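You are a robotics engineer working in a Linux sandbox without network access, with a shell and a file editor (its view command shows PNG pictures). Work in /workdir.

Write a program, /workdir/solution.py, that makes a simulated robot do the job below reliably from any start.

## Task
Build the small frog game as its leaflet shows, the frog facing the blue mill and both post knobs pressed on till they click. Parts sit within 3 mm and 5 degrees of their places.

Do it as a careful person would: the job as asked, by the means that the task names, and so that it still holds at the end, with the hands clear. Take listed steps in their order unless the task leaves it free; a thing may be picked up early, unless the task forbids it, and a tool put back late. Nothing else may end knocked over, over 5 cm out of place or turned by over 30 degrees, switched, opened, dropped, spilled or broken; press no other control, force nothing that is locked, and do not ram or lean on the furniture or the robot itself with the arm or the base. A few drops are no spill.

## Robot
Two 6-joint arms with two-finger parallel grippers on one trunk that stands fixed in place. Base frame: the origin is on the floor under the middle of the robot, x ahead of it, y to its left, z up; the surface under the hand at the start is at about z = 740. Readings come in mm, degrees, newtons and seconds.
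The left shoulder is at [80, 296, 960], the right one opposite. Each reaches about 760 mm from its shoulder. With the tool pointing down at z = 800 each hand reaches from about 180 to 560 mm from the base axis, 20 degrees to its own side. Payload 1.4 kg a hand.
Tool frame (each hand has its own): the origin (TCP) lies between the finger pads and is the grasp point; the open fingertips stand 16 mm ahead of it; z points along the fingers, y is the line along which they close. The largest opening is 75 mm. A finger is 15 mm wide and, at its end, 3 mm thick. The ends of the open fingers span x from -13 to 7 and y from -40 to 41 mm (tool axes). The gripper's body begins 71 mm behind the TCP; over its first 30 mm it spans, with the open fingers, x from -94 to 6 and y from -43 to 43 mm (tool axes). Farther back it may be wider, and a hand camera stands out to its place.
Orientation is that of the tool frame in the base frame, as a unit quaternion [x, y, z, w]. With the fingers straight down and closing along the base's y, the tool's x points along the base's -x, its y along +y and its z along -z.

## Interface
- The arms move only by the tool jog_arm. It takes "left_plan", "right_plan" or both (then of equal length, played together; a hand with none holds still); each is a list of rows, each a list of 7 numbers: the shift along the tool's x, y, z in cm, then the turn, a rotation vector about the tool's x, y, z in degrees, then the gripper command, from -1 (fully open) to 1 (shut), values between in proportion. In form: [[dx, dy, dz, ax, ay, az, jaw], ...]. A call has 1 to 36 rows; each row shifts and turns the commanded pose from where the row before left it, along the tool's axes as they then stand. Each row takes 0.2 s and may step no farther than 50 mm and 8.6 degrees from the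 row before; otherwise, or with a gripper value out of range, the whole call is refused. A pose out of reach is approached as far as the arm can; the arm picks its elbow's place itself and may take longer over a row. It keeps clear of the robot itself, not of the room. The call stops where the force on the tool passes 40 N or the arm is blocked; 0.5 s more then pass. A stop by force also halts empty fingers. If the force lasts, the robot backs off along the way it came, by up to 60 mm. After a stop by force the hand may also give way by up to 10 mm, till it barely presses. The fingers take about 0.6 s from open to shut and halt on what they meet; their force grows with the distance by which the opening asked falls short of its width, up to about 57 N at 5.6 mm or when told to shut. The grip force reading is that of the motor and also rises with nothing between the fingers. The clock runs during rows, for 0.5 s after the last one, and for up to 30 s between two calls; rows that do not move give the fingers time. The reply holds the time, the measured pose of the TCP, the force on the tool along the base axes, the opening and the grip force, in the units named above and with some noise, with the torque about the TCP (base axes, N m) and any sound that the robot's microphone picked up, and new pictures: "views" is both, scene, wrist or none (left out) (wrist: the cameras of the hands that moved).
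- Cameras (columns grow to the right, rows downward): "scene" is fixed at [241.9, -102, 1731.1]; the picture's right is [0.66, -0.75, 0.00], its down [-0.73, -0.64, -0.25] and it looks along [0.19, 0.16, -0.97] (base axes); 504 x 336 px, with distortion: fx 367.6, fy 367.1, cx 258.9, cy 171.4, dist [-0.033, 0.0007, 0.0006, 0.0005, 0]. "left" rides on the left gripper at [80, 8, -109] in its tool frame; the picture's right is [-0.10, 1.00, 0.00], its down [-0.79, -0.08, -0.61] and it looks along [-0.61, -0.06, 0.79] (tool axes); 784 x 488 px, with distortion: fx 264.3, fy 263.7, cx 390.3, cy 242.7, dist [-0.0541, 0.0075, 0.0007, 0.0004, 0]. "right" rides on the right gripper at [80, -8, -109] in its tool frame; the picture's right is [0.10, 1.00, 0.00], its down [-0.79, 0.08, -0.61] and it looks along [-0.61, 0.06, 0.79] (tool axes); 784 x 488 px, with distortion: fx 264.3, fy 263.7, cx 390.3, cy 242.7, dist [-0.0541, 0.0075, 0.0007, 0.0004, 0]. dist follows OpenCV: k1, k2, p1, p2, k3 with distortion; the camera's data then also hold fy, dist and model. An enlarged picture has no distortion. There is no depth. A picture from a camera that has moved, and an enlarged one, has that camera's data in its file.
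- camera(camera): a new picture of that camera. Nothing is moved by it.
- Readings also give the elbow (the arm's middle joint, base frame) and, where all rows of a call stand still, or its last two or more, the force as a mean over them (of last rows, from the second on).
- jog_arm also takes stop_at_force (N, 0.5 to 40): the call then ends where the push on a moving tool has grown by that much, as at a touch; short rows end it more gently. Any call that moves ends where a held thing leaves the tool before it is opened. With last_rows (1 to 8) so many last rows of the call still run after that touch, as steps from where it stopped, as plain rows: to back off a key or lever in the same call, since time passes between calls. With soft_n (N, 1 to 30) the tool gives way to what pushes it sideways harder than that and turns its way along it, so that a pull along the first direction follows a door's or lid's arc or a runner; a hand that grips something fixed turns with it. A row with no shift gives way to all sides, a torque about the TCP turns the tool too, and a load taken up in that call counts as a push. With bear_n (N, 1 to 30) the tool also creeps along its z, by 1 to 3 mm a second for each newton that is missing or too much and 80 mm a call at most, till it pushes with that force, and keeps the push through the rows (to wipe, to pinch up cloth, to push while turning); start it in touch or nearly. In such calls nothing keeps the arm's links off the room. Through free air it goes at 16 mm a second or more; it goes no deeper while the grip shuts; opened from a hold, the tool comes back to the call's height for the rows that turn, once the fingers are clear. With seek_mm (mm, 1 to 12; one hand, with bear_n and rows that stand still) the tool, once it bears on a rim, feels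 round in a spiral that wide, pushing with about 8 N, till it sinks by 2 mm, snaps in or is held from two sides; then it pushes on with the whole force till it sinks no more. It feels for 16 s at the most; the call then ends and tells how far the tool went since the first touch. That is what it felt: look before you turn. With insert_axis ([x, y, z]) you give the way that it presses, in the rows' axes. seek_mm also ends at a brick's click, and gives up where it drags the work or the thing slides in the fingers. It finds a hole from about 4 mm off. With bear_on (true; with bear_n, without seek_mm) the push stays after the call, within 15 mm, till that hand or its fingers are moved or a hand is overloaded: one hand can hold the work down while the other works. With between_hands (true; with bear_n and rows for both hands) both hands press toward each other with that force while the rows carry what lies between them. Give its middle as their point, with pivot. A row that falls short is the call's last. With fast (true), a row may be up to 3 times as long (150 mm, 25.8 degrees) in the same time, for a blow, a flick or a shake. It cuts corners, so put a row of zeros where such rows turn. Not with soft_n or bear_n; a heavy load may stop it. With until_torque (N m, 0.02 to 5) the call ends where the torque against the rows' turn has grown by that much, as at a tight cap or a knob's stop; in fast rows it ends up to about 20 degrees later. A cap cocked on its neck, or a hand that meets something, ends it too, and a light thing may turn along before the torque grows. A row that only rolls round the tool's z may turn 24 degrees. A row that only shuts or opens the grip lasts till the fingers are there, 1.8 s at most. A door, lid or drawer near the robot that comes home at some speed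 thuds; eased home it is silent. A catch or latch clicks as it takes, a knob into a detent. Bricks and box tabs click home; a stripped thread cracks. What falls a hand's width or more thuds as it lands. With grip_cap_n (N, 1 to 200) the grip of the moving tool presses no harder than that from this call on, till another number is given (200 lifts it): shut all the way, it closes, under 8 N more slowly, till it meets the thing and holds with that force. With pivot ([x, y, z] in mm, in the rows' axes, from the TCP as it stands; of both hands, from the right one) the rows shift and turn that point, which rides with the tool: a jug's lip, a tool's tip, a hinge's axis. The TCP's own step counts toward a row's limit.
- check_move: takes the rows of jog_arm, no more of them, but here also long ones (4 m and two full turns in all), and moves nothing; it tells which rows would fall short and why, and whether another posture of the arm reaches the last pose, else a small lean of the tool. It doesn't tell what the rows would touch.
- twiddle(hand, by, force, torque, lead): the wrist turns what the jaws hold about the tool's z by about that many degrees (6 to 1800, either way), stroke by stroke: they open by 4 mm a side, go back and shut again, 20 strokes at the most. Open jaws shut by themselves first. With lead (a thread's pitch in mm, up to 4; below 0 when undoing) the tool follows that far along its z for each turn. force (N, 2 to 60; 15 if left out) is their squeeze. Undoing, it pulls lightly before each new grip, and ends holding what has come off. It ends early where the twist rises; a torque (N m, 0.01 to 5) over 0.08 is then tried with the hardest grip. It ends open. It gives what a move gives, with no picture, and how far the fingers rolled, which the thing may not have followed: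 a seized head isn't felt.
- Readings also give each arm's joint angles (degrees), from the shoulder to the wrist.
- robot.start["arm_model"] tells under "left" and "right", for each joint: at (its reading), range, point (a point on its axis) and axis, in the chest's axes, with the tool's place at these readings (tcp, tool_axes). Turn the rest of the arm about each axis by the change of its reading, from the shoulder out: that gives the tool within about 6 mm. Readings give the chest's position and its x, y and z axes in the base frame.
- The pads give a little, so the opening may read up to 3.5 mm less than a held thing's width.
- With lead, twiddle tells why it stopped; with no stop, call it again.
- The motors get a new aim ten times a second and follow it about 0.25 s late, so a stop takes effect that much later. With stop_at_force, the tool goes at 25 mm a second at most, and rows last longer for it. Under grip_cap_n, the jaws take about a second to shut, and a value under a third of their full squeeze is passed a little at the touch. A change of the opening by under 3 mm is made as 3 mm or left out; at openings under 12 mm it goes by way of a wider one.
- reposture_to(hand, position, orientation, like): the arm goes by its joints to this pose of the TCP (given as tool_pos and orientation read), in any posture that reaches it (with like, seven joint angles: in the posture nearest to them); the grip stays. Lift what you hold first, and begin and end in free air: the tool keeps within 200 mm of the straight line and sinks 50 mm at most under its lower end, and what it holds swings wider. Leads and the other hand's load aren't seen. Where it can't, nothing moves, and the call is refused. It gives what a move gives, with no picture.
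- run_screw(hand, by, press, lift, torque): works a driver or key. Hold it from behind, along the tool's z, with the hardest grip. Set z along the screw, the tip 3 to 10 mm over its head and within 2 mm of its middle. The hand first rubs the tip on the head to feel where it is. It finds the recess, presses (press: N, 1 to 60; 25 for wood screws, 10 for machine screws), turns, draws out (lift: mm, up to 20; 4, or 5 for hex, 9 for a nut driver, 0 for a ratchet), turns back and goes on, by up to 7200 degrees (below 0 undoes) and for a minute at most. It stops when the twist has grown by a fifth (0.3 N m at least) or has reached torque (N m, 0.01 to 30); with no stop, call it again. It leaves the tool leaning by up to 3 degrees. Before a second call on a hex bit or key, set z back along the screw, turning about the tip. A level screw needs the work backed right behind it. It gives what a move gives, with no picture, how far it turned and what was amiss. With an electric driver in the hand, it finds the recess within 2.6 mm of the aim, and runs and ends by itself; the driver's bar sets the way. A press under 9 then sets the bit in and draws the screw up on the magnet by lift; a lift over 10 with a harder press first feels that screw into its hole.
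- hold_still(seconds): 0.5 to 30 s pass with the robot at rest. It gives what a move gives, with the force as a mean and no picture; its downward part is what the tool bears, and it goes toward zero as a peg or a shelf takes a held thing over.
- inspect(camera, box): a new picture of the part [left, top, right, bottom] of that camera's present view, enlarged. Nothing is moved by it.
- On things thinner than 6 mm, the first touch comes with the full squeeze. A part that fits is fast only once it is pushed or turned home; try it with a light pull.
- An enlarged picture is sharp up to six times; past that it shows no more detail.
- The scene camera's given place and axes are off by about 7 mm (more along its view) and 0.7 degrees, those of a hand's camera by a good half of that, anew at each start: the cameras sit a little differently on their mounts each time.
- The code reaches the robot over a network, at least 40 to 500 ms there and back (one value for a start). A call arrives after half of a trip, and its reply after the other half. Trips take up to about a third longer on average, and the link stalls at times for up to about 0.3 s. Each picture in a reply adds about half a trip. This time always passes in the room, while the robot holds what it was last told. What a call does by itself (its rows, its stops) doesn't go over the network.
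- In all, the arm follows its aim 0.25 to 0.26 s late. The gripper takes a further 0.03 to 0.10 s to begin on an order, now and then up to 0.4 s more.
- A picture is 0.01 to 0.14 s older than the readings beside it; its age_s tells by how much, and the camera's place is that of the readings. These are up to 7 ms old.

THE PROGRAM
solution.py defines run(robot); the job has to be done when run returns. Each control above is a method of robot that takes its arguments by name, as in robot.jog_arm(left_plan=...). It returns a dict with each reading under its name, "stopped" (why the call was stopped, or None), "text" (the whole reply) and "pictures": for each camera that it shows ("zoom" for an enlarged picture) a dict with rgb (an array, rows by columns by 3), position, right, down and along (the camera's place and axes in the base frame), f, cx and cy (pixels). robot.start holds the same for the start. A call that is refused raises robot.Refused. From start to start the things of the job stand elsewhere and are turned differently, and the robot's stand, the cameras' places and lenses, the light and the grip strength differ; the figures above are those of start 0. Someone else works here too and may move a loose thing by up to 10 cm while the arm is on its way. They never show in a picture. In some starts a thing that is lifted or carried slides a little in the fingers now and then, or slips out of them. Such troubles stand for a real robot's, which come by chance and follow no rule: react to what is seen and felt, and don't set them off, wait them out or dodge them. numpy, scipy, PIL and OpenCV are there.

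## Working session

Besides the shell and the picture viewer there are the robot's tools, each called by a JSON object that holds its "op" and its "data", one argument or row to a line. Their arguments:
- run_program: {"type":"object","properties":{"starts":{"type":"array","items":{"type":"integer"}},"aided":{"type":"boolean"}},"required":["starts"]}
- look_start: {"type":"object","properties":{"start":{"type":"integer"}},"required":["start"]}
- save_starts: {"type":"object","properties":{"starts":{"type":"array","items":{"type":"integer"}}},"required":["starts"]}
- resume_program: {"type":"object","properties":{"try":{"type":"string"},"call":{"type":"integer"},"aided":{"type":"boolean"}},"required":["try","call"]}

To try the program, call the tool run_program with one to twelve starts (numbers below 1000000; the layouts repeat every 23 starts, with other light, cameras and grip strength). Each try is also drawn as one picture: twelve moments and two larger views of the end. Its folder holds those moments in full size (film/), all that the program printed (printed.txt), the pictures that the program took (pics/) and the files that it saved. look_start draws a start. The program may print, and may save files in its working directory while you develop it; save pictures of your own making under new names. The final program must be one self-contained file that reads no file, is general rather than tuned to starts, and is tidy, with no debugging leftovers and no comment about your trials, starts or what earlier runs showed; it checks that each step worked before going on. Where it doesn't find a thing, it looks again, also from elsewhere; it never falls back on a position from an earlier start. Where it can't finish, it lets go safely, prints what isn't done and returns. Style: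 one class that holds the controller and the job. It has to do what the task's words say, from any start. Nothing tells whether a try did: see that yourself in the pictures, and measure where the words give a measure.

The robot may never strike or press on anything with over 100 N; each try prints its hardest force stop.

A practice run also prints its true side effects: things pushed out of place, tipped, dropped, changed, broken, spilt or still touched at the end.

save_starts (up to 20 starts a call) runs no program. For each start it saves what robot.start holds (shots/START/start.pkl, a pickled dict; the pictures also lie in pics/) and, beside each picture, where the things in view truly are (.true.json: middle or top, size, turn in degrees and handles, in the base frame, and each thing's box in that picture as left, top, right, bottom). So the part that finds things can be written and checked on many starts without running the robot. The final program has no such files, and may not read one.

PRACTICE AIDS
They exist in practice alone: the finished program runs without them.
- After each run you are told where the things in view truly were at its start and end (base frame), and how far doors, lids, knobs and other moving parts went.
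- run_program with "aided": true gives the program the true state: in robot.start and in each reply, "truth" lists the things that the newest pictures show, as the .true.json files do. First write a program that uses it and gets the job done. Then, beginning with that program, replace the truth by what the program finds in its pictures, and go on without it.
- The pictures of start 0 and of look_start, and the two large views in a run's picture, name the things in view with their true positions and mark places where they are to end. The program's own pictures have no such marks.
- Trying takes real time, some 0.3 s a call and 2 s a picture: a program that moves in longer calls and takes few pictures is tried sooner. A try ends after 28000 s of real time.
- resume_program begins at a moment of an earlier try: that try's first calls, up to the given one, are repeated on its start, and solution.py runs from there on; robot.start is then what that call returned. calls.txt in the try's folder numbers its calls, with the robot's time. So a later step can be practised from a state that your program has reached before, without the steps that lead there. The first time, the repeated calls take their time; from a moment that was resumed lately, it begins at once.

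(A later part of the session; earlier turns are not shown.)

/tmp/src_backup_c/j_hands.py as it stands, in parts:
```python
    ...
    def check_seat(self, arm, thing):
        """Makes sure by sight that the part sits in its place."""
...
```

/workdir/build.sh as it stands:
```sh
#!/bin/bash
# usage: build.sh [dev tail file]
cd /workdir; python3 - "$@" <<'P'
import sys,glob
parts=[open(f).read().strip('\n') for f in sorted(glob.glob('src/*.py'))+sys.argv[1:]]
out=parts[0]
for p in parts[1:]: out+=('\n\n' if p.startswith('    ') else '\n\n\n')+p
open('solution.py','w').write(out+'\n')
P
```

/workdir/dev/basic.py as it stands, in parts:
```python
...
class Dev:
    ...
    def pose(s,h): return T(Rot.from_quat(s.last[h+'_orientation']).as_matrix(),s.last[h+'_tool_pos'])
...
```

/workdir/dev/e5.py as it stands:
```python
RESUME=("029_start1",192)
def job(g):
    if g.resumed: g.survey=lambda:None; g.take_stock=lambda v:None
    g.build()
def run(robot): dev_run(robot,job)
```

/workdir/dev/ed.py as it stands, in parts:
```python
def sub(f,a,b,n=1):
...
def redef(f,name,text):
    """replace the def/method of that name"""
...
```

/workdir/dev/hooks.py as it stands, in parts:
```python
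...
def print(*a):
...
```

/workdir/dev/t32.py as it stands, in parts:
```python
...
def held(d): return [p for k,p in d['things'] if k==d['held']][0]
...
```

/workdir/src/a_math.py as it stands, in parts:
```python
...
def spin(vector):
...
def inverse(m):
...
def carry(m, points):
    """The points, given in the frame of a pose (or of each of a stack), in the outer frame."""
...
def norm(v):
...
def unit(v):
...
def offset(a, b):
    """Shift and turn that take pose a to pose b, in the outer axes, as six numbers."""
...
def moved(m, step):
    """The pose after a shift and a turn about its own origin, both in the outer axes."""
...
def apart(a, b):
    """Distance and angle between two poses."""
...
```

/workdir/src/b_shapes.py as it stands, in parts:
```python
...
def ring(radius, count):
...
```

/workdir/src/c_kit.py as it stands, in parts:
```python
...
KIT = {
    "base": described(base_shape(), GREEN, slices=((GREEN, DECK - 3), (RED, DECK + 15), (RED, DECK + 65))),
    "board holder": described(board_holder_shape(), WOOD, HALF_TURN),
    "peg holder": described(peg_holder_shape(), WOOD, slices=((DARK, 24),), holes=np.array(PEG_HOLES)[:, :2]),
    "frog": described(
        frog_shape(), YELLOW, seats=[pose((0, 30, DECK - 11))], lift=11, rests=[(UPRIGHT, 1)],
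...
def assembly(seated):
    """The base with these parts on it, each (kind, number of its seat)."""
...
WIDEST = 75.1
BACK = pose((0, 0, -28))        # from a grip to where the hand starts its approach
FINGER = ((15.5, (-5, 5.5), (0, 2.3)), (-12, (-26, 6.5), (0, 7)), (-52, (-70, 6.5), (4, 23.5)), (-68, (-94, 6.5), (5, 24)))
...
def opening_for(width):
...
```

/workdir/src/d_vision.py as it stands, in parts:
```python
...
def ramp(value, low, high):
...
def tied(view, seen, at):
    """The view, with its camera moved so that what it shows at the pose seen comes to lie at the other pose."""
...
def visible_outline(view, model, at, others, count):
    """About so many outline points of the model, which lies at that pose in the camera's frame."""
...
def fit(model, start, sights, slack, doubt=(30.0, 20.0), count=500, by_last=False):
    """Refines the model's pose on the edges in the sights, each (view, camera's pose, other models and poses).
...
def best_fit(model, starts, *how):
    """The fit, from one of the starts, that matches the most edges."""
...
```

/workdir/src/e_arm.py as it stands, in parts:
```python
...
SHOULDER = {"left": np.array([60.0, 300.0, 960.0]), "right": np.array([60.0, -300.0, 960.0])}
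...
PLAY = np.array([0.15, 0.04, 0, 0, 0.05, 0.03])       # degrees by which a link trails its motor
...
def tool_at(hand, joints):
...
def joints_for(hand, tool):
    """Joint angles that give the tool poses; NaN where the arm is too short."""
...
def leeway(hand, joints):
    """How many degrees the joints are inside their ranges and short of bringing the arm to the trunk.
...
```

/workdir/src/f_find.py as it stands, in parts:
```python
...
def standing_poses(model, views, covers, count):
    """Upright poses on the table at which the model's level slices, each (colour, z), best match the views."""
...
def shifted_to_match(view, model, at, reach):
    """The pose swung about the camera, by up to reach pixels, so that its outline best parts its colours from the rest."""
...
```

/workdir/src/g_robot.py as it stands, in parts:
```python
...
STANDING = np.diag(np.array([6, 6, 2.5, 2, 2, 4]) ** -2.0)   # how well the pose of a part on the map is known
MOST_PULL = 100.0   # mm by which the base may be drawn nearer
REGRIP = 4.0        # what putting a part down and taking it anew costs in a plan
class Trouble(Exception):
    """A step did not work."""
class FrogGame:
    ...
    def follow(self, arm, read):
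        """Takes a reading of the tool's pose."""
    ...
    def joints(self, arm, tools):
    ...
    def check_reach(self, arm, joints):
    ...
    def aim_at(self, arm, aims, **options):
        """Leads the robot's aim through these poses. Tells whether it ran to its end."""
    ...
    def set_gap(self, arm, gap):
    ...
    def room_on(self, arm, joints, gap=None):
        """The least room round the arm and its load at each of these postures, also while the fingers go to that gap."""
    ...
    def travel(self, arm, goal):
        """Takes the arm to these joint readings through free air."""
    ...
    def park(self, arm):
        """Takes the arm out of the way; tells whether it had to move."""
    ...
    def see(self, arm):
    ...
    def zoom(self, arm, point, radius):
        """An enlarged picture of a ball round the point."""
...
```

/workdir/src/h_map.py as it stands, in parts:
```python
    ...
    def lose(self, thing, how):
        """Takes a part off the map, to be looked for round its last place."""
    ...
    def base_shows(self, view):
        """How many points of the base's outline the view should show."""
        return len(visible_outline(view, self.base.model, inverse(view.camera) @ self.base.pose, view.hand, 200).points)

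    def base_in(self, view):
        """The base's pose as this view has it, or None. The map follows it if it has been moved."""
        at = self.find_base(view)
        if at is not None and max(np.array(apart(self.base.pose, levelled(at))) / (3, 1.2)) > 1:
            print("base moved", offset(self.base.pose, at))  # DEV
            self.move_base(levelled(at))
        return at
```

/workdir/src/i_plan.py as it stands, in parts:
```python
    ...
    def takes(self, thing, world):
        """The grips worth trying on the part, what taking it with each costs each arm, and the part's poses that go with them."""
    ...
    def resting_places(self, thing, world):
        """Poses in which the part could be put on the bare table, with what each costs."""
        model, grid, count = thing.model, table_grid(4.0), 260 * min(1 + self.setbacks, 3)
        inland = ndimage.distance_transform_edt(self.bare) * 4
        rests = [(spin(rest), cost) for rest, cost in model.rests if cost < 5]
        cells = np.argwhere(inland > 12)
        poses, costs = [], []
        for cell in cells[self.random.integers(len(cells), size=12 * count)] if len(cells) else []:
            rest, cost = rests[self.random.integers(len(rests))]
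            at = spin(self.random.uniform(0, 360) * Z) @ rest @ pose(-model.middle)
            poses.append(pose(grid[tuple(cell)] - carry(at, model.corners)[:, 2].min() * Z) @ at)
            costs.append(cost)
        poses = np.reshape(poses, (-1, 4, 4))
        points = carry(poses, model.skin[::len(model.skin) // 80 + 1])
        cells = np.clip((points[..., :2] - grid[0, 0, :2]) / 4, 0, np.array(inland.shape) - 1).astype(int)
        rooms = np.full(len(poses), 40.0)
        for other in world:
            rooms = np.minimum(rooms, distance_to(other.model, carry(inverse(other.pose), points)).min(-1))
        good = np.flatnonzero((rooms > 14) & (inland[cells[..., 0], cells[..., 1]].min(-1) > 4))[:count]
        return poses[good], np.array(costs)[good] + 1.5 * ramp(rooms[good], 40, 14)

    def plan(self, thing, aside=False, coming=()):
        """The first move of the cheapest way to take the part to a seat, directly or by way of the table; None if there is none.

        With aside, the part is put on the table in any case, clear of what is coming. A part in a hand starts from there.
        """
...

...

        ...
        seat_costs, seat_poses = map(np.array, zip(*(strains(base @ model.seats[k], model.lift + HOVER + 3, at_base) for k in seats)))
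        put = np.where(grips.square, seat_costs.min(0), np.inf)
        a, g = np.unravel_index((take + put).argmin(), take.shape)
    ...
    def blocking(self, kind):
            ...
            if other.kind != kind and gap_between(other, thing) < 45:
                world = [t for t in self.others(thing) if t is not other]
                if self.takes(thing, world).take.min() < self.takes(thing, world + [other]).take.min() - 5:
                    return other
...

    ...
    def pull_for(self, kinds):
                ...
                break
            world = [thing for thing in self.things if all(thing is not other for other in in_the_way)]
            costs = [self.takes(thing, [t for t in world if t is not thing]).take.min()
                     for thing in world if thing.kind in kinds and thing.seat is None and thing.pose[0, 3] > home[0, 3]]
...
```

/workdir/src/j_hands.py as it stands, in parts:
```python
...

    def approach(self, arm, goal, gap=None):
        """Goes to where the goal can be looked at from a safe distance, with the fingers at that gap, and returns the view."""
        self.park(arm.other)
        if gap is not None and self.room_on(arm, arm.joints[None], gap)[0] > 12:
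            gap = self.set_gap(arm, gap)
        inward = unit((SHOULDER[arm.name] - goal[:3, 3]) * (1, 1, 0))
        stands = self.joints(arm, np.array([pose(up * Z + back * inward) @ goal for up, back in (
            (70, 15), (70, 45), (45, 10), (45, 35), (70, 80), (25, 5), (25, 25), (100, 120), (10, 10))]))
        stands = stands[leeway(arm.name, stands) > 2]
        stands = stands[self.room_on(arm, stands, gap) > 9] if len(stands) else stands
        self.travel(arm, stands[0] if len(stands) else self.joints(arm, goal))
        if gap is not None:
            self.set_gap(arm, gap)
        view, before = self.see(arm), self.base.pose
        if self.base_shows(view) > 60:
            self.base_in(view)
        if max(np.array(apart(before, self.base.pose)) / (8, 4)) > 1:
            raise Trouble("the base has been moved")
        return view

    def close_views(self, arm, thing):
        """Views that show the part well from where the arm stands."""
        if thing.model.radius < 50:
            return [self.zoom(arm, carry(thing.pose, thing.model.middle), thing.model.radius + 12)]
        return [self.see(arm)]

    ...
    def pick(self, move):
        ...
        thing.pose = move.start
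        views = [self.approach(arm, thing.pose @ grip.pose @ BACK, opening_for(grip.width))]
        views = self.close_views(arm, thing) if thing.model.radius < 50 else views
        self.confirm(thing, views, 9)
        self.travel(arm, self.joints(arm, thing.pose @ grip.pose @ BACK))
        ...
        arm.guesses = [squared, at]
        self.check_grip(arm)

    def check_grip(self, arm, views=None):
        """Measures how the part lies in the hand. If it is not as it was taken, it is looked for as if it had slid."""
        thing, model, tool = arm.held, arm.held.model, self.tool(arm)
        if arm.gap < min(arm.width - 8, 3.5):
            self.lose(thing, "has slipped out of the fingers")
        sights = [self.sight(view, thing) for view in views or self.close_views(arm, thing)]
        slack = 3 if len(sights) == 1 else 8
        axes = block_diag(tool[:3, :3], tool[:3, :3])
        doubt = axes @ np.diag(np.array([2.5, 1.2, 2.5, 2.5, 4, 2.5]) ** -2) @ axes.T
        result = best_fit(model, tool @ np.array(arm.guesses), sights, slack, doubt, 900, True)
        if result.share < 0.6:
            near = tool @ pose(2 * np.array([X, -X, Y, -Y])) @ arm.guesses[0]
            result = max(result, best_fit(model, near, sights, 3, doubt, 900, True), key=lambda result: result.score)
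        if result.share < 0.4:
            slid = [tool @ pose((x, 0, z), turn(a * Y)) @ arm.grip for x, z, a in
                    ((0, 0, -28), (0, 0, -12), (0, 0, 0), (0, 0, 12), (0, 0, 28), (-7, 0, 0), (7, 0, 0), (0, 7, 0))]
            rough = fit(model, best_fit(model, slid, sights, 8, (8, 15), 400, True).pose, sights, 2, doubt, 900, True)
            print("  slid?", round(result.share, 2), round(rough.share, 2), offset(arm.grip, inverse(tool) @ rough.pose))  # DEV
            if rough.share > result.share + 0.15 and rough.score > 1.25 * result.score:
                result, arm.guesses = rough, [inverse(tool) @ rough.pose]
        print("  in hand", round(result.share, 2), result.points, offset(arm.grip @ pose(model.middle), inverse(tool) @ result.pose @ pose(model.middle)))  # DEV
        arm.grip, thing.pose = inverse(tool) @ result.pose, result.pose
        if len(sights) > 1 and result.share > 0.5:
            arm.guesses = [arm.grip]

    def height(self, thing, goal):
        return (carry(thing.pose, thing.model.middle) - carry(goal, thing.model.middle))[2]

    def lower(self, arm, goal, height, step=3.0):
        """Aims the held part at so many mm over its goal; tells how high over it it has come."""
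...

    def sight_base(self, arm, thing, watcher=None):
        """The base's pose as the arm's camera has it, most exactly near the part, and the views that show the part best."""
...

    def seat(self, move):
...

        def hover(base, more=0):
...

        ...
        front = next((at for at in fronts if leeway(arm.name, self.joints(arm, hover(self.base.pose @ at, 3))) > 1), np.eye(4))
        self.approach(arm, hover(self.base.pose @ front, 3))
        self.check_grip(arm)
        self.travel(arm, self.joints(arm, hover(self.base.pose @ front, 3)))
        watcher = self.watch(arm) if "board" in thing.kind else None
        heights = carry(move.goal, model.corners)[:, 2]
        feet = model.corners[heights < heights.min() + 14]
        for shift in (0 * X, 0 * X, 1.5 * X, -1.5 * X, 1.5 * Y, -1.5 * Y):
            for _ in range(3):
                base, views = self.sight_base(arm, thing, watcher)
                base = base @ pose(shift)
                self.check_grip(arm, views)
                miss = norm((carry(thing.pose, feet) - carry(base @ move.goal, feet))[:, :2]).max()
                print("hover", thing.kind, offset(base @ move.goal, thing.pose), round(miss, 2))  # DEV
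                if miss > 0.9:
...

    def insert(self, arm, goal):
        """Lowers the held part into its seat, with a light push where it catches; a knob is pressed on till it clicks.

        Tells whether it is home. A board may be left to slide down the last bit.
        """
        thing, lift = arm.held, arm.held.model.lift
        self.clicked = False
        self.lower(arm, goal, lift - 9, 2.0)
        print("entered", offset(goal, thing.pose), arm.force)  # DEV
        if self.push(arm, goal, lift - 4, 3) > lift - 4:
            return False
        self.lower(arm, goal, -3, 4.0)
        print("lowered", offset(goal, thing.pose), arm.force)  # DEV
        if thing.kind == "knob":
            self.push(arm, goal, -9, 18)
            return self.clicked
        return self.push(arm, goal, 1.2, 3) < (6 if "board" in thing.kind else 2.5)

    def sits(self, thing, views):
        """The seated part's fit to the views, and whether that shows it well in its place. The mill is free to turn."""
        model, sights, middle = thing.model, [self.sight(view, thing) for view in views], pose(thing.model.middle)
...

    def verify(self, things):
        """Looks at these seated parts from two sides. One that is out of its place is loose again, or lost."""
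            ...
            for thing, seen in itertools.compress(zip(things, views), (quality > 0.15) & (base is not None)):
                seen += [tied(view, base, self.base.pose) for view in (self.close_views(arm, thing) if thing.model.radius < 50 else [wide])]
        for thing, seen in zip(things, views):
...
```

View /workdir/pics/b.png

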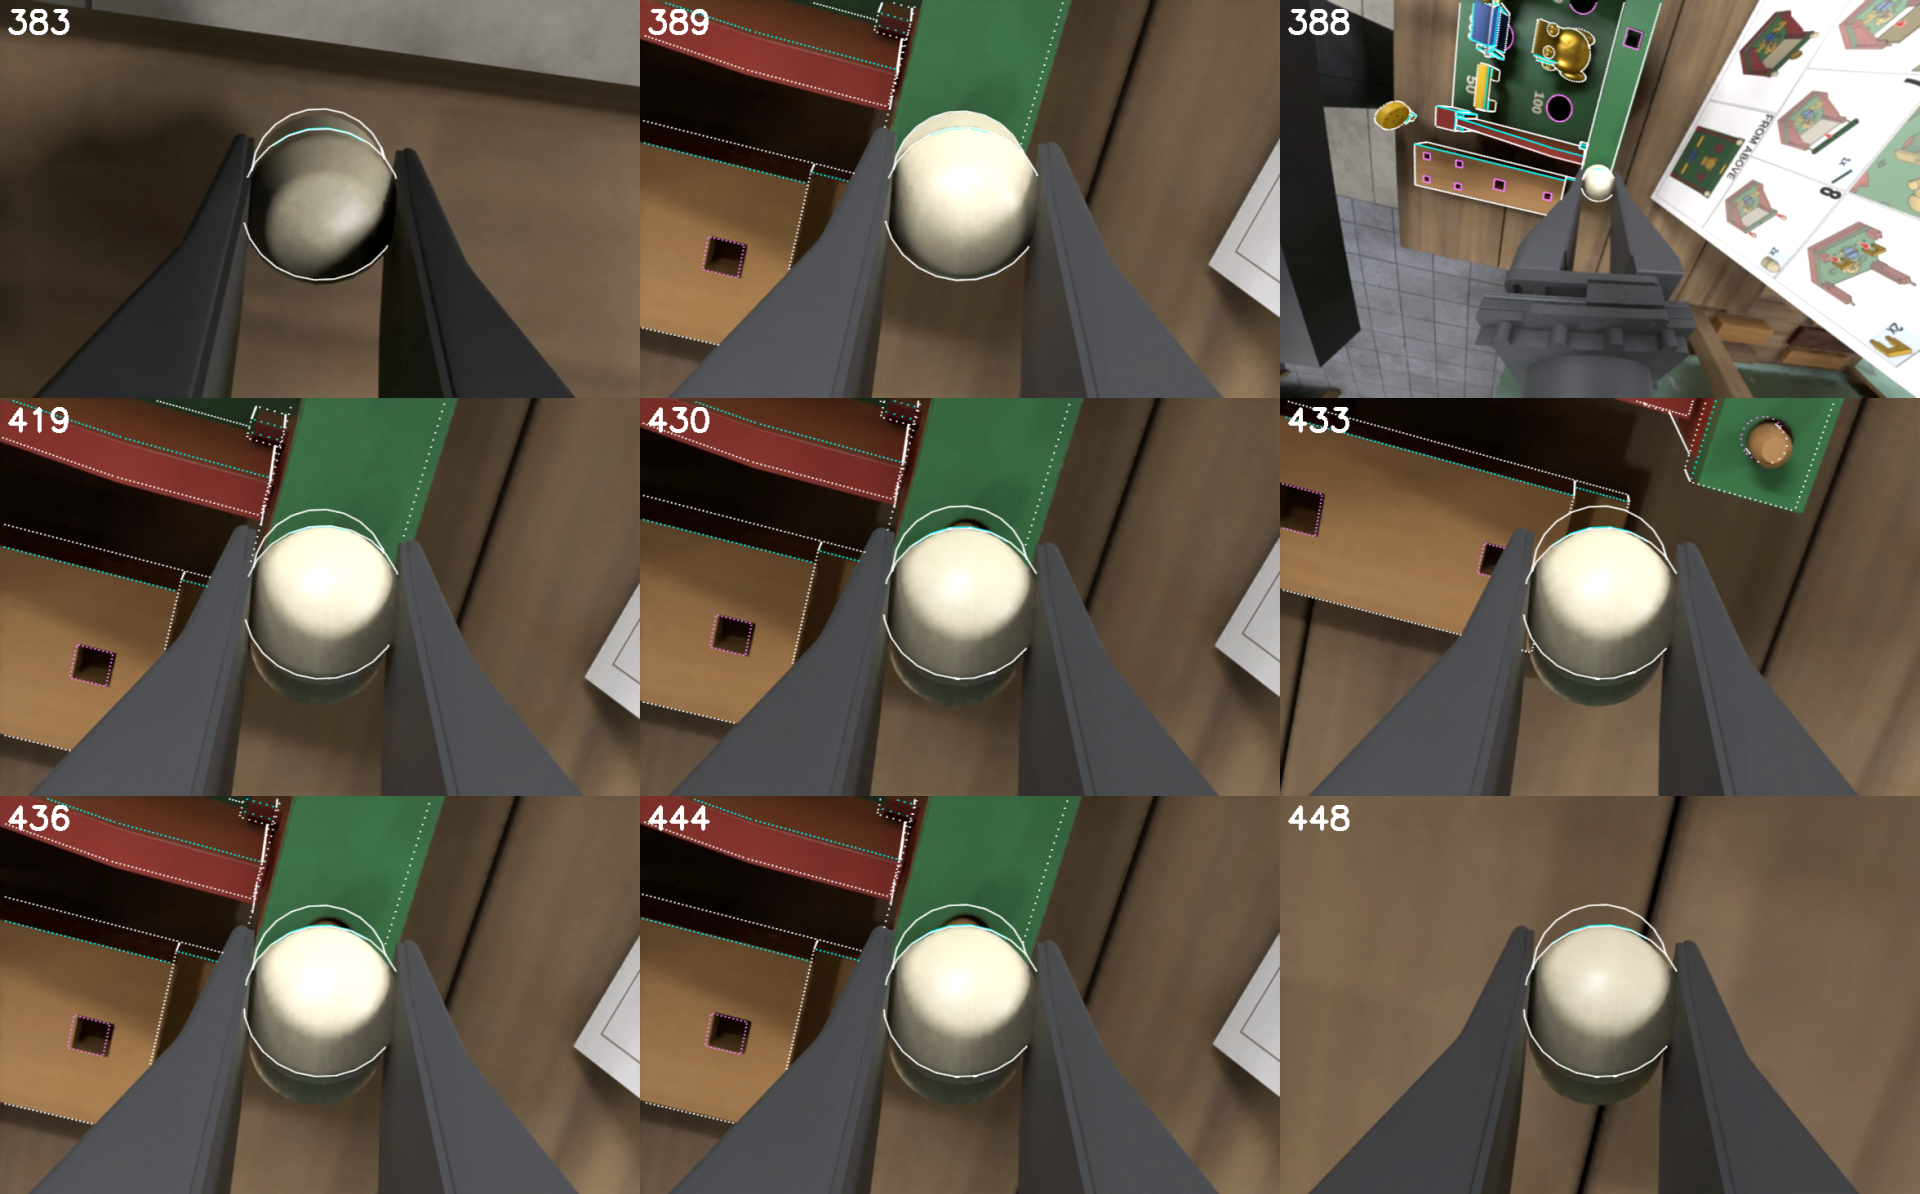

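```bash
cd /workdir && export OMP_NUM_THREADS=1 && cat > /tmp/ed7.py <<'P'
exec(open('/workdir/dev/ed.py').read())
redef('g','nudge','''
    def nudge(self, arm, step, focus, wiggle):
        """Shifts and turns the aim by the step, about a point of the tool, and then leads it round a level circle that wide."""
        path = self.joints(arm, moved(self.tool(arm) @ pose(focus), [0 * step, step]) @ pose(-focus))
        self.check_reach(arm, path[1:])
        reads, motors = tool_at(arm.name, path), joints_for(arm.name, arm.read)
        circle = [(*point, 0) for point in ring(wiggle, 8) if wiggle] + [0 * Z]
        self.aim_at(arm, pose(circle) @ reads[1] @ inverse(reads[0]) @ arm.aim)
        arm.sense = np.clip(arm.sense + (joints_for(arm.name, arm.read) - motors) / np.maximum(PLAY, 0.1), -1, 1)
        self.follow(arm, arm.read)
''')
redef('g','others','''
    def others(self, *things):
        return [other for other in self.things if all(other is not thing for thing in things)]
''')
redef('g','sight','''
    def sight(self, view, *but):
        """The view, its camera's pose and all that may hide something in it."""
        others = [(model, view.camera @ at) for model, at in view.hand]
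        return view, view.camera, others + view.other_hand + [(thing.model, thing.pose) for thing in self.others(*but)]
''')
redef('g','find_base','''
    def built(self, views):
        """One model of the base and the parts that sit firmly on it, and the sights of it in these views."""
        parts = [thing for thing in self.things if thing.seat is not None and thing.kind not in ("frog", "mill")]
        return assembly(tuple(sorted((part.kind, part.seat) for part in parts))), [self.sight(view, self.base, *parts) for view in views]

    def find_base(self, view):
        """The base's pose as this view has it, or None."""
        model, sights = self.built([view])
        for known in (True, False) if self.base else (False,):
            starts = [self.base.pose] if known else standing_poses(KIT["base"], [view], [], 4)
            best = max((fit(model, guess, sights, 20, (20, 2 if known else 20)) for at in starts
                        for guess in (at, shifted_to_match(view, model, at, 30))), key=lambda result: result.score * result.share)
            expected = self.base and apart(best.pose, self.base.pose)[0] < MOVED
            if best.points > (70 if expected else 150) and best.share > (0.25 if expected else 0.36):
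                return fit(model, best.pose, sights, 4, (20, 3), 1500).pose
        return None
''')
sub('g','''MOST_PULL = ''','''MOVED = 14.0        # mm by which the base has to seem off its place to count as moved
MOST_PULL = ''')
sub('h','/ (3, 1.2)) > 1','/ (MOVED, 3)) > 1')
sub('h','''        return len(visible_outline(view, self.base.model, inverse(view.camera) @ self.base.pose, view.hand, 200).points)''','''        return len(visible_outline(view, self.base.model, inverse(view.camera) @ self.base.pose, view.hand, 200).points)''')
redef('j','approach','''
    def approach(self, arm, goal, gap=None):
        """Goes to where the goal can be looked at from a safe distance, with the fingers at that gap.

        Returns the view from there, and the base's pose as that view has it.
        """
        self.park(arm.other)
        if gap is not None and self.room_on(arm, arm.joints[None], gap)[0] > 12:
            self.set_gap(arm, gap)
            gap = None
        inward = unit((SHOULDER[arm.name] - goal[:3, 3]) * (1, 1, 0))
        stands = self.joints(arm, np.array([pose(up * Z + back * inward) @ goal for up, back in (
            (70, 15), (70, 45), (45, 10), (45, 35), (70, 80), (25, 5), (25, 25), (100, 120), (10, 10))]))
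        stands = stands[leeway(arm.name, stands) > 2]
        stands = stands[self.room_on(arm, stands, gap) > 9] if len(stands) else stands
        self.travel(arm, stands[0] if len(stands) else self.joints(arm, goal))
        if gap is not None:
            self.set_gap(arm, gap)
        view, before = self.see(arm), self.base.pose
        base = self.base_in(view) if self.base_shows(view) > 60 else None
        if self.base.pose is not before:
            raise Trouble("the base has been moved")
        return view, before if base is None else base
''')
sub('j','''views = [self.approach(arm, thing.pose @ grip.pose @ BACK, opening_for(grip.width))]
        views = self.close_views(arm, thing) if thing.model.radius < 50 else views
''','''wide, _ = self.approach(arm, thing.pose @ grip.pose @ BACK, opening_for(grip.width))
        views = self.close_views(arm, thing, wide)
''')
redef('j','close_views','''
    def close_views(self, arm, thing, wide=None):
        """Views that show the part well from where the arm stands; a wide view from there may do."""
        if thing.model.radius < 50:
            return [self.zoom(arm, carry(thing.pose, thing.model.middle), thing.model.radius + 12)]
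        return [wide or self.see(arm)]
''')
sub('j','''for view in (self.close_views(arm, thing) if thing.model.radius < 50 else [wide])]''','''for view in self.close_views(arm, thing, wide)]''')
redef('j','sight_base','''
    def sight_base(self, arm, thing, watcher):
        """The base's pose as the arm's camera has it, most exactly near the part, and the views that show the part best."""
        wide = self.see(arm)
        close = self.close_views(arm, thing, wide)
        at = self.base_in(wide)
        if at is None:
            raise Trouble("the base is not in sight")
        model, sights = self.built([wide] + [view for view in close if view is not wide])
        at = fit(model, at, sights, 2, (3, 1), 1500, True).pose
        side = watcher and self.see(watcher)
        seen = side and self.find_base(side)
        return at, ([] if seen is None else [tied(side, seen, at)]) + close
''')
sub('j','''        self.approach(arm, hover(self.base.pose @ front, 3))
        self.check_grip(arm)
        self.travel(arm, self.joints(arm, hover(self.base.pose @ front, 3)))
''','''        wide, base = self.approach(arm, hover(self.base.pose @ front, 3))
        self.check_grip(arm, self.close_views(arm, thing, wide))
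        self.travel(arm, self.joints(arm, hover(base @ front, 3)))
''')
sub('j','''        for shift in (0 * X, 0 * X, 1.5 * X, -1.5 * X, 1.5 * Y, -1.5 * Y):
''','''        for shift in [0 * X, 0 * X] + list(self.random.permutation([1.5 * X, -1.5 * X, 1.5 * Y, -1.5 * Y])[:2]):
''')
sub('j','''                base, views = self.sight_base(arm, thing, watcher)
                if not self.sits(thing, [tied(view, base, self.base.pose) for view in views]).well:
                    self.verify([thing])
                return
''','''                return self.check_seat(arm, thing, watcher)
''')
sub('j','''    def verify(self''','''    def check_seat(self, arm, thing, watcher):
        """Makes sure by sight that the part just let go sits in its place."""
        try:
            base, views = self.sight_base(arm, thing, watcher)
            well = self.sits(thing, [tied(view, base, self.base.pose) for view in views]).well
        except Trouble:
            well = False
        if not well:
            self.verify([thing])

    def verify(self''')
redef('j','push','''
    def push(self, arm, goal, height, times, wiggle=0.0):
        """Pushes the held part down, a little harder each time and keeping it in line, till it clicks or is so near its goal.

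        Tells how high over the goal it then is.
        """
        thing, middle = arm.held, pose(arm.held.model.middle)
        for _ in range(times):
            miss = offset(thing.pose @ middle, goal @ middle)
            if -miss[2] < height or self.clicked or norm(miss[3:]) > 6 or arm.force[2] > 32 or arm.adrift:
                break
            step = np.r_[np.clip(0.7 * miss[:2], -2, 2), -3 if wiggle else -5, np.clip(0.5 * miss[3:], -1, 1)]
            self.nudge(arm, step, carry(arm.grip, thing.model.middle), wiggle)
            print("  push", wiggle, offset(goal @ middle, thing.pose @ middle), arm.force, self.clicked)  # DEV
        return self.height(thing, goal)
''')
redef('j','insert','''
    def insert(self, arm, goal):
        """Lowers the held part into its seat, wiggling it where it catches; a knob is pressed on till it clicks.

        Tells whether it is home. A board may be left to slide down the last bit.
        """
        thing, entered = arm.held, arm.held.model.lift - 5
        self.clicked = False
        self.lower(arm, goal, entered - 4, 2.0)
        print("entered", offset(goal, thing.pose), arm.force)  # DEV
        if self.push(arm, goal, entered, 3, 3.5) > entered:
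            return False
        self.lower(arm, goal, -3, 4.0)
        print("lowered", offset(goal, thing.pose), arm.force)  # DEV
        if thing.kind != "knob":
            return self.push(arm, goal, 1.2, 3, 3.0) < (6 if "board" in thing.kind else 2.5)
        if self.push(arm, goal, 2.5, 2, 3.0) < 4:
            self.push(arm, goal, -12, 22)
        return self.clicked
''')
redef('j','check_grip','''
    def check_grip(self, arm, views=None):
        """Measures how the part lies in the hand. If it is not as it was taken, it is looked for as if it had slid or swung."""
        thing, model, tool = arm.held, arm.held.model, self.tool(arm)
        if arm.gap < min(arm.width - 4, 3.5):
            self.lose(thing, "has slipped out of the fingers")
        sights = [self.sight(view, thing) for view in views or self.close_views(arm, thing)]
        axes = block_diag(tool[:3, :3], tool[:3, :3])
        doubt = axes @ np.diag(np.array([2.5, 1.2, 2.5, 2.5, 4, 2.5]) ** -2) @ axes.T
        result = best_fit(model, tool @ np.array(arm.guesses), sights, 3 if len(sights) == 1 else 8, doubt, 900, True)
        if result.share < 0.6:
            near = tool @ pose(2 * np.array([X, -X, Y, -Y])) @ arm.guesses[0]
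            result = max(result, best_fit(model, near, sights, 3, doubt, 900, True), key=lambda result: result.score)
        if result.share < 0.5:
            swings = (12, 26) if model.radius > 50 else (12, 26, 42, 60)
            slips = [pose(10 * Z) @ spin(side * angle * Y) @ pose(-10 * Z) for angle in swings for side in (1, -1)]
            slips += list(pose(7 * np.array([0 * X, X, -X, Z])))
            free = axes @ np.diag(np.array([6, 1.2, 6, 2.5, 15, 2.5]) ** -2) @ axes.T
            rough = best_fit(model, tool @ np.array(slips) @ arm.guesses[0], sights, 7, free, 400, True)
            rough = fit(model, rough.pose, sights, 2, doubt, 900, True)
            print("  slid?", round(result.share, 2), round(rough.share, 2), offset(arm.grip, inverse(tool) @ rough.pose))  # DEV
            if rough.share > result.share + 0.15:
                result, arm.guesses = rough, [inverse(tool) @ rough.pose]
        print("  in hand", round(result.share, 2), result.points, offset(arm.grip @ pose(model.middle), inverse(tool) @ result.pose @ pose(model.middle)))  # DEV
        arm.grip, thing.pose = inverse(tool) @ result.pose, result.pose
        if len(sights) > 1 and result.share > 0.5:
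            arm.guesses = [arm.grip]
''')
sub('i','if cost < 5]','if cost < 5 or self.setbacks]')
sub('i','''        put = np.where(grips.square''','''        seat_costs += 2.5 * ramp(-(seat_poses @ grips.pose)[..., 2, 0], 0.3, 0.85)
        put = np.where(grips.square''')
sub('i','''        With aside, the part''','''        At the seat, the camera had better look down than ahead. With aside, the part''')
sub('i','''            world = [thing for thing in self.things if all(thing is not other for other in in_the_way)]
            costs = [self.takes(thing, [t for t in world if t is not thing]).take.min()''','''            world = self.others(*in_the_way)
            costs = [self.takes(thing, self.others(thing, *in_the_way)).take.min()''')
sub('i','''                world = [t for t in self.others(thing) if t is not other]
''','''                world = self.others(thing, other)
''')
P
python3 /tmp/ed7.py; ./build.sh dev/hooks.py dev/e5.py; awk '/PICK side board/{n++} /PICK knob/{n=0} n>=1' runs/035_start2/notes.txt | grep -v -E "confirm|put, call" | cut -c1-110 | head -64
```

```text
== call 228 t=480 cpu=193 PICK side board left w8 d4 sq1 c0.3 tilt 24 from (400 211 749 y-4 t0) to 0
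gripped side board 8.0 7.0 2.2
  in hand 0.95 182 [ 0.2 -0.2  0.2 -0.1  0.8  0.2]
  in hand 0.62 182 [ 0.  -0.2  0.1 -0.2 -0.1 -0. ]
watch 0.52 [ 397.7 -252.7 1129.9]
  in hand 0.58 309 [-1.   0.2 -2.1  0.1 -0.2  0. ]
hover side board [-15.1   2.1  44.   -0.7  -0.   -0.1] 15.26
  in hand 0.67 302 [ 0.6  0.  -0.  -0.  -0.3 -0.1]
hover side board [ 0.3 -0.2 35.9 -0.2 -0.2  0.1] 0.38
entered [-0.6 -0.2 21.2 -0.1 -0.1 -0.3] [0.4, 0.4, 0.9]
lowered [ 0.1 -0.2  1.7 -0.1  0.   0. ] [-0.8, 0.6, 4.3]
  push [ 0.9 -0.8  1.3 -0.3 -0.2  0.1] [0.6, -2.5, 5.1] False
  push [ 1.  -0.8  1.  -0.3 -0.2  0.1] [2.5, -3.6, 9.0] False
sits side board True 0.77 347 [-1.9 -0.   1.7 -0.2  0.3 -0. ]
== call 259 t=540 cpu=212 PICK side board left w8 d9 sq1 c0.4 tilt 8 from (403 249 749 y-4 t0) to 1
gripped side board 8.0 7.0 1.6
  in hand 0.68 212 [-1.1  0.2  0.3  1.   0.   0.4]
  in hand 0.82 198 [ 2.1  0.6 -1.3 -1.  -1.  -0.2]
watch 0.58 [ 301.5  -37.7 1075.1]
  in hand 0.49 373 [-1.8 -0.   0.2 -0.3  0.8  0.1]
hover side board [-17.1   0.   39.5   0.6   1.   -0.2] 17.16
  in hand 0.49 364 [-0.2  0.  -0.2  0.1  0.4  0.1]
hover side board [-0.4 -0.5 34.5 -0.   0.5 -0. ] 0.67
entered [-0.6 -0.5 21.5  0.1  0.2 -0. ] [1.3, 0.0, 0.5]
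lowered [ 0.2 -0.9  0.2  0.2 -0.1 -0. ] [0.2, 0.3, 0.9]
sits side board True 0.63 403 [-1.  -0.2  1.6  0.3  1.1  0. ]
== call 290 t=598 cpu=229 PICK back board left w8 d4 sq1 c0.4 tilt 32 from (405 287 749 y176 t1) to 0
gripped back board 8.0 7.3 0.9
  in hand 0.97 208 [-1.3 -0.9 -0.3  0.  -0.9  0.3]
  in hand 0.99 208 [ 1.  -0.2  1.3 -0.1  1.   0.1]
watch 0.58 [ 287.8  -37.9 1151.8]
  in hand 0.95 444 [-0.2 -0.   0.1 -0.1 -0.2  0.1]
hover back board [-6.5  1.5 94.6  0.6  1.5  0.2] 6.97
  in hand 0.87 439 [-0.2 -0.1  0.5  0.1  0.1 -0.1]
hover back board [-0.5  1.2 91.3 -0.   0.7  0.2] 1.45
entered [ 0.8 -0.5 82.1 -0.2 -0.2  0.3] [5.1, -1.4, 0.5]
lowered [ 1.3 -1.  -0.5 -0.1 -0.2  0.1] [-0.9, 0.9, 0.7]
sits back board True 0.99 332 [ 0.5 -0.5  0.7 -0.  -0.3 -0.2]
== call 325 t=664 cpu=248 PICK rail right w24 d12 sq1 c8.2 tilt 32 from (246 22 740 y-90 t0) to 0
gripped rail 24.0 23.5 0.9
  in hand 0.84 268 [-0.2  0.5 -1.3  0.3  0.  -0.1]
  in hand 0.8 268 [ 0.2 -0.1 -0.1 -0.4  0.3  0.2]
Setback: the base is not in sight
   (call 341)
  in hand 0.77 268 [-0.1 -0.1  0.1  0.2 -0.  -0.1]
Setback: the base is not in sight
   (call 346)
  in hand 0.87 266 [ 0.6 -0.  -0.3  0.4 -0.1 -0.1]
down 0.5 0.6 [-0.1, 1.1, 1.7]
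down -2.0 0.0 [-0.5, -0.2, 3.3]
== call 358 t=743 cpu=285 PICK rail right w24 d12 sq1 c4.3 tilt 32 from (420 -248 740 y176 t0) to 0
gripped rail 24.0 23.2 0.7
  in hand 0.9 256 [ 0.  -0.3 -0.1  0.2  0.2 -0.1]
  in hand 0.83 255 [-0.1 -0.1  0.2 -0.2  0.1  0.2]
Setback: the base is not in sight
   (call 374)
  in hand 0.85 256 [-0.1  0.4  0.1 -0.1 -0.2  0. ]
down 0.5 -0.6 [-1.1, 0.0, 1.3]
down -2.0 -1.1 [-1.3, -1.0, 0.1]
down -4.5 -1.5 [-0.4, -0.1, 1.2]
== call 389 t=811 cpu=308 PICK rail left w24 d12 sq1 c2.7 tilt 16 from (273 220 740 y-97 t0) to 0
gripped rail 24.0 23.2 0.1
  in hand 0.89 245 [ 1.7 -0.7  0.1 -0.6  1.   0.4]
  in hand 0.71 243 [ 0.4 -0.1 -0.1  0.   0.1 -0.2]
```

```bash
cd /workdir && ls && ls src dev && wc -l src/*.py && cat build.sh && cat dev/e5.py && cat dev/hooks.py && python3 -m py_compile solution.py && df -h /workdir | tail -1 && free -m
```

```text
build.sh
dev
pics
runs
shots
solution.py
src
start0
tab.py
dev:
base_fit.pkl
basic.py
body.pkl
cal.pkl
e1.py
e10.py
e11.py
e2.py
e3.py
e4.py
e5.py
e6.py
e7.py
e8.py
e9.py
ed.py
errs1.pkl
fake.py
frog0.pkl
hooks.py
lay.py
lib.py
models.py
mont.py
mount.pkl
mount15.pkl
r2.py
reach.py
rect.py
sh.py
sight15.pkl
t1.py
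t10.py
t11.py
t12.py
t13.py
t14.py
t15.py
t16.py
t17.py
t18.py
t19.py
t2.py
t20.py
t21.py
t22.py
t23.py
t24.py
t25.py
t26.py
t27.py
t28.py
t29.py
t3.py
t30.py
t31.py
t32.py
t33.py
t34.py
t35.py
t36.py
t37.py
t38.py
t39.py
t4.py
t40.py
t41.py
t42.py
t43.py
t44.py
t45.py
t46.py
t47.py
t48.py
t49.py
t5.py
t50.py
t51.py
t6.py
t7.py
t8.py
t9.py
tools.py

src:
a_math.py
b_shapes.py
c_kit.py
d_vision.py
e_arm.py
f_find.py
g_robot.py
h_map.py
i_plan.py
j_hands.py
k_job.py
l_run.py
    95 src/a_math.py
   173 src/b_shapes.py
   224 src/c_kit.py
   177 src/d_vision.py
   116 src/e_arm.py
   237 src/f_find.py
   443 src/g_robot.py
   134 src/h_map.py
   175 src/i_plan.py
   310 src/j_hands.py
   104 src/k_job.py
     2 src/l_run.py
  2190 total
#!/bin/bash
# usage: build.sh [dev tail file]
cd /workdir; python3 - "$@" <<'P'
import sys,glob
parts=[open(f).read().strip('\n') for f in sorted(glob.glob('src/*.py'))+sys.argv[1:]]
out=parts[0]
for p in parts[1:]: out+=('\n\n' if p.startswith('    ') else '\n\n\n')+p
open('solution.py','w').write(out+'\n')
P
RESUME=("029_start1",192)
def job(g):
    if g.resumed: g.survey=lambda:None; g.take_stock=lambda v:None
    g.build()
def run(robot): dev_run(robot,job)
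import pickle, time, os, traceback
np.set_printoptions(precision=1,suppress=True,linewidth=200,legacy='1.25')
T0=time.time()
_print=print; _notes=open('notes.txt','w')
def print(*a):
    _print(*a,file=_notes,flush=True)
    if str(a[0]).startswith(('Setback','Not done','The game','EXC','end call','wall')): _print(*a)
_mv=make_view
def make_view(p,b=np.ones(3)):
    v=_mv(p,b); v.raw=cv2.imencode('.jpg',np.uint8(p['rgb'])[...,::-1],[cv2.IMWRITE_JPEG_QUALITY,90,cv2.IMWRITE_JPEG_SAMPLING_FACTOR,cv2.IMWRITE_JPEG_SAMPLING_FACTOR_444])[1]; return v
def pack(v): return {**{k:x for k,x in vars(v).items() if k not in('like','arm','hand','other_hand','rgb','free')},'oh':[(round(v.arm.other.gap),v.other_hand[0][1])],'arm':v.arm.name,'balance':v.arm.balance,'mount':inverse(v.hand[0][1]),'gap':v.gap}
class Logged:
    def __init__(s,r): s.r=r; s.start=r.start; s.Refused=r.Refused; s.log=[]; s.g=None
    def __getattr__(s,name):
        def call(**k):
            out=getattr(s.r,name)(**k); s.log.append((name,k,{a:b for a,b in out.items() if a!='pictures'},s.g and {h:a.aim for h,a in s.g.arms.items()})); return out
        return call
def describe(p): return '(%.0f %.0f %.0f y%.0f t%.0f)'%(*p[:3,3],np.degrees(np.arctan2(p[1,0],p[0,0])),np.degrees(np.arccos(np.clip(p[2,2],-1,1))))
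class Dev(FrogGame):
    shots=[]
    def view_of(s,arm,picture):
        v=FrogGame.view_of(s,arm,picture); v.gap=arm.gap
        s.shots.append(dict(pack(v),call=len(s.robot.log),things=[(t.kind,t.pose) for t in s.things],held=arm.held and arm.held.kind)); return v
    def save(s):
        d={k:v for k,v in vars(s).items() if k not in('robot','reply','sightings','arms','things','base') and not callable(v)}
        d['things']=[{k:v for k,v in vars(t).items() if k!='model'} for t in s.things]
        d['arms']={h:{k:v for k,v in vars(a).items() if k not in('other','view','held')} for h,a in s.arms.items()}
        d['holds']={h:[t is a.held for t in s.things].index(True) for h,a in s.arms.items() if a.held}
        pickle.dump(d,open('state_%03d.pkl'%len(s.robot.log),'wb'))
    def load(s,path,see=True):
        d=pickle.load(open(path,'rb'))
        for h,a in d.pop('arms').items(): vars(s.arms[h]).update(a)
        s.things=[Record(model=KIT[t['kind']],**t) for t in d.pop('things')]; s.base=[t for t in s.things if t.kind=='base'][0]
        for h,i in d.pop('holds',{}).items(): s.arms[h].held=s.things[i]
        vars(s).update(d)
        if see:
            for a in s.arms.values(): s.see(a)
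    def pick(s,m):
        s.save(); T=m.start@m.grip.pose
        print('== call %d t=%.0f cpu=%.0f PICK %s %s w%.0f d%.0f sq%d c%.1f tilt %.0f from %s to %s'%(len(s.robot.log),s.reply['clock'],time.process_time(),m.thing.kind,m.arm.name,m.grip.width,m.grip.depth,m.grip.square,m.cost,np.degrees(np.arccos(-T[2,2])),describe(m.start),m.seat if m.seat is not None else describe(m.goal)))
        FrogGame.pick(s,m)
    def put(s,*a,**k):
        s.save(); print('  -- put, call',len(s.robot.log)); FrogGame.put(s,*a,**k)
    def search(s,*a):
        s.save(); print('  -- search, call',len(s.robot.log)); FrogGame.search(s,*a)
    def pull_base(s,*a):
        s.save(); print('== PULL call',len(s.robot.log),a); FrogGame.pull_base(s,*a)
    def attempt(s,*a):
        ok=FrogGame.attempt(s,*a)
        if not ok: print('   (call %d)'%len(s.robot.log))
        return ok
    def take_stock(s,views):
        print('survey',len(views),len(s.sightings),round(s.misfit),s.base_moves,s.reply['clock']); FrogGame.take_stock(s,views); print('stock',' '.join(t.kind+describe(t.pose@pose(t.model.middle)) for t in s.things),'missing',s.missing()); s.save()
def dev_run(robot,job):
    L=Logged(robot); resume='arm_model' not in robot.start or 'scene' not in robot.start.get('pictures',{})
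    if resume: L.start=pickle.load(open('/workdir/runs/%s/log.pkl'%RESUME[0],'rb'))[0]; L.log=[('',{},{},None)]*RESUME[1]
    g=L.g=Dev(L); g.resumed=resume
    if resume: g.load('/workdir/runs/%s/state_%03d.pkl'%RESUME); g.resumed=True
    try: job(g)
    except Exception as e: print("EXC",repr(e),[(f.name,f.lineno) for f in traceback.extract_tb(e.__traceback__)][2:])
    finally:
        print('end call %d t=%.0f cpu=%.0f'%(len(L.log),g.reply.get('clock',0),time.process_time()))
        print('wall %.0f'%(time.time()-T0),time.strftime('%H:%M',time.gmtime(T0)))
        pickle.dump((L.start,L.log),open('log.pkl','wb')); pickle.dump(g.shots,open('shots.pkl','wb'))
/dev/vda        252G  2.4G   79G   3% /
               total        used        free      shared  buff/cache   available
Mem:            3984         322        3479          13         404        3662
Swap:              0           0           0
```

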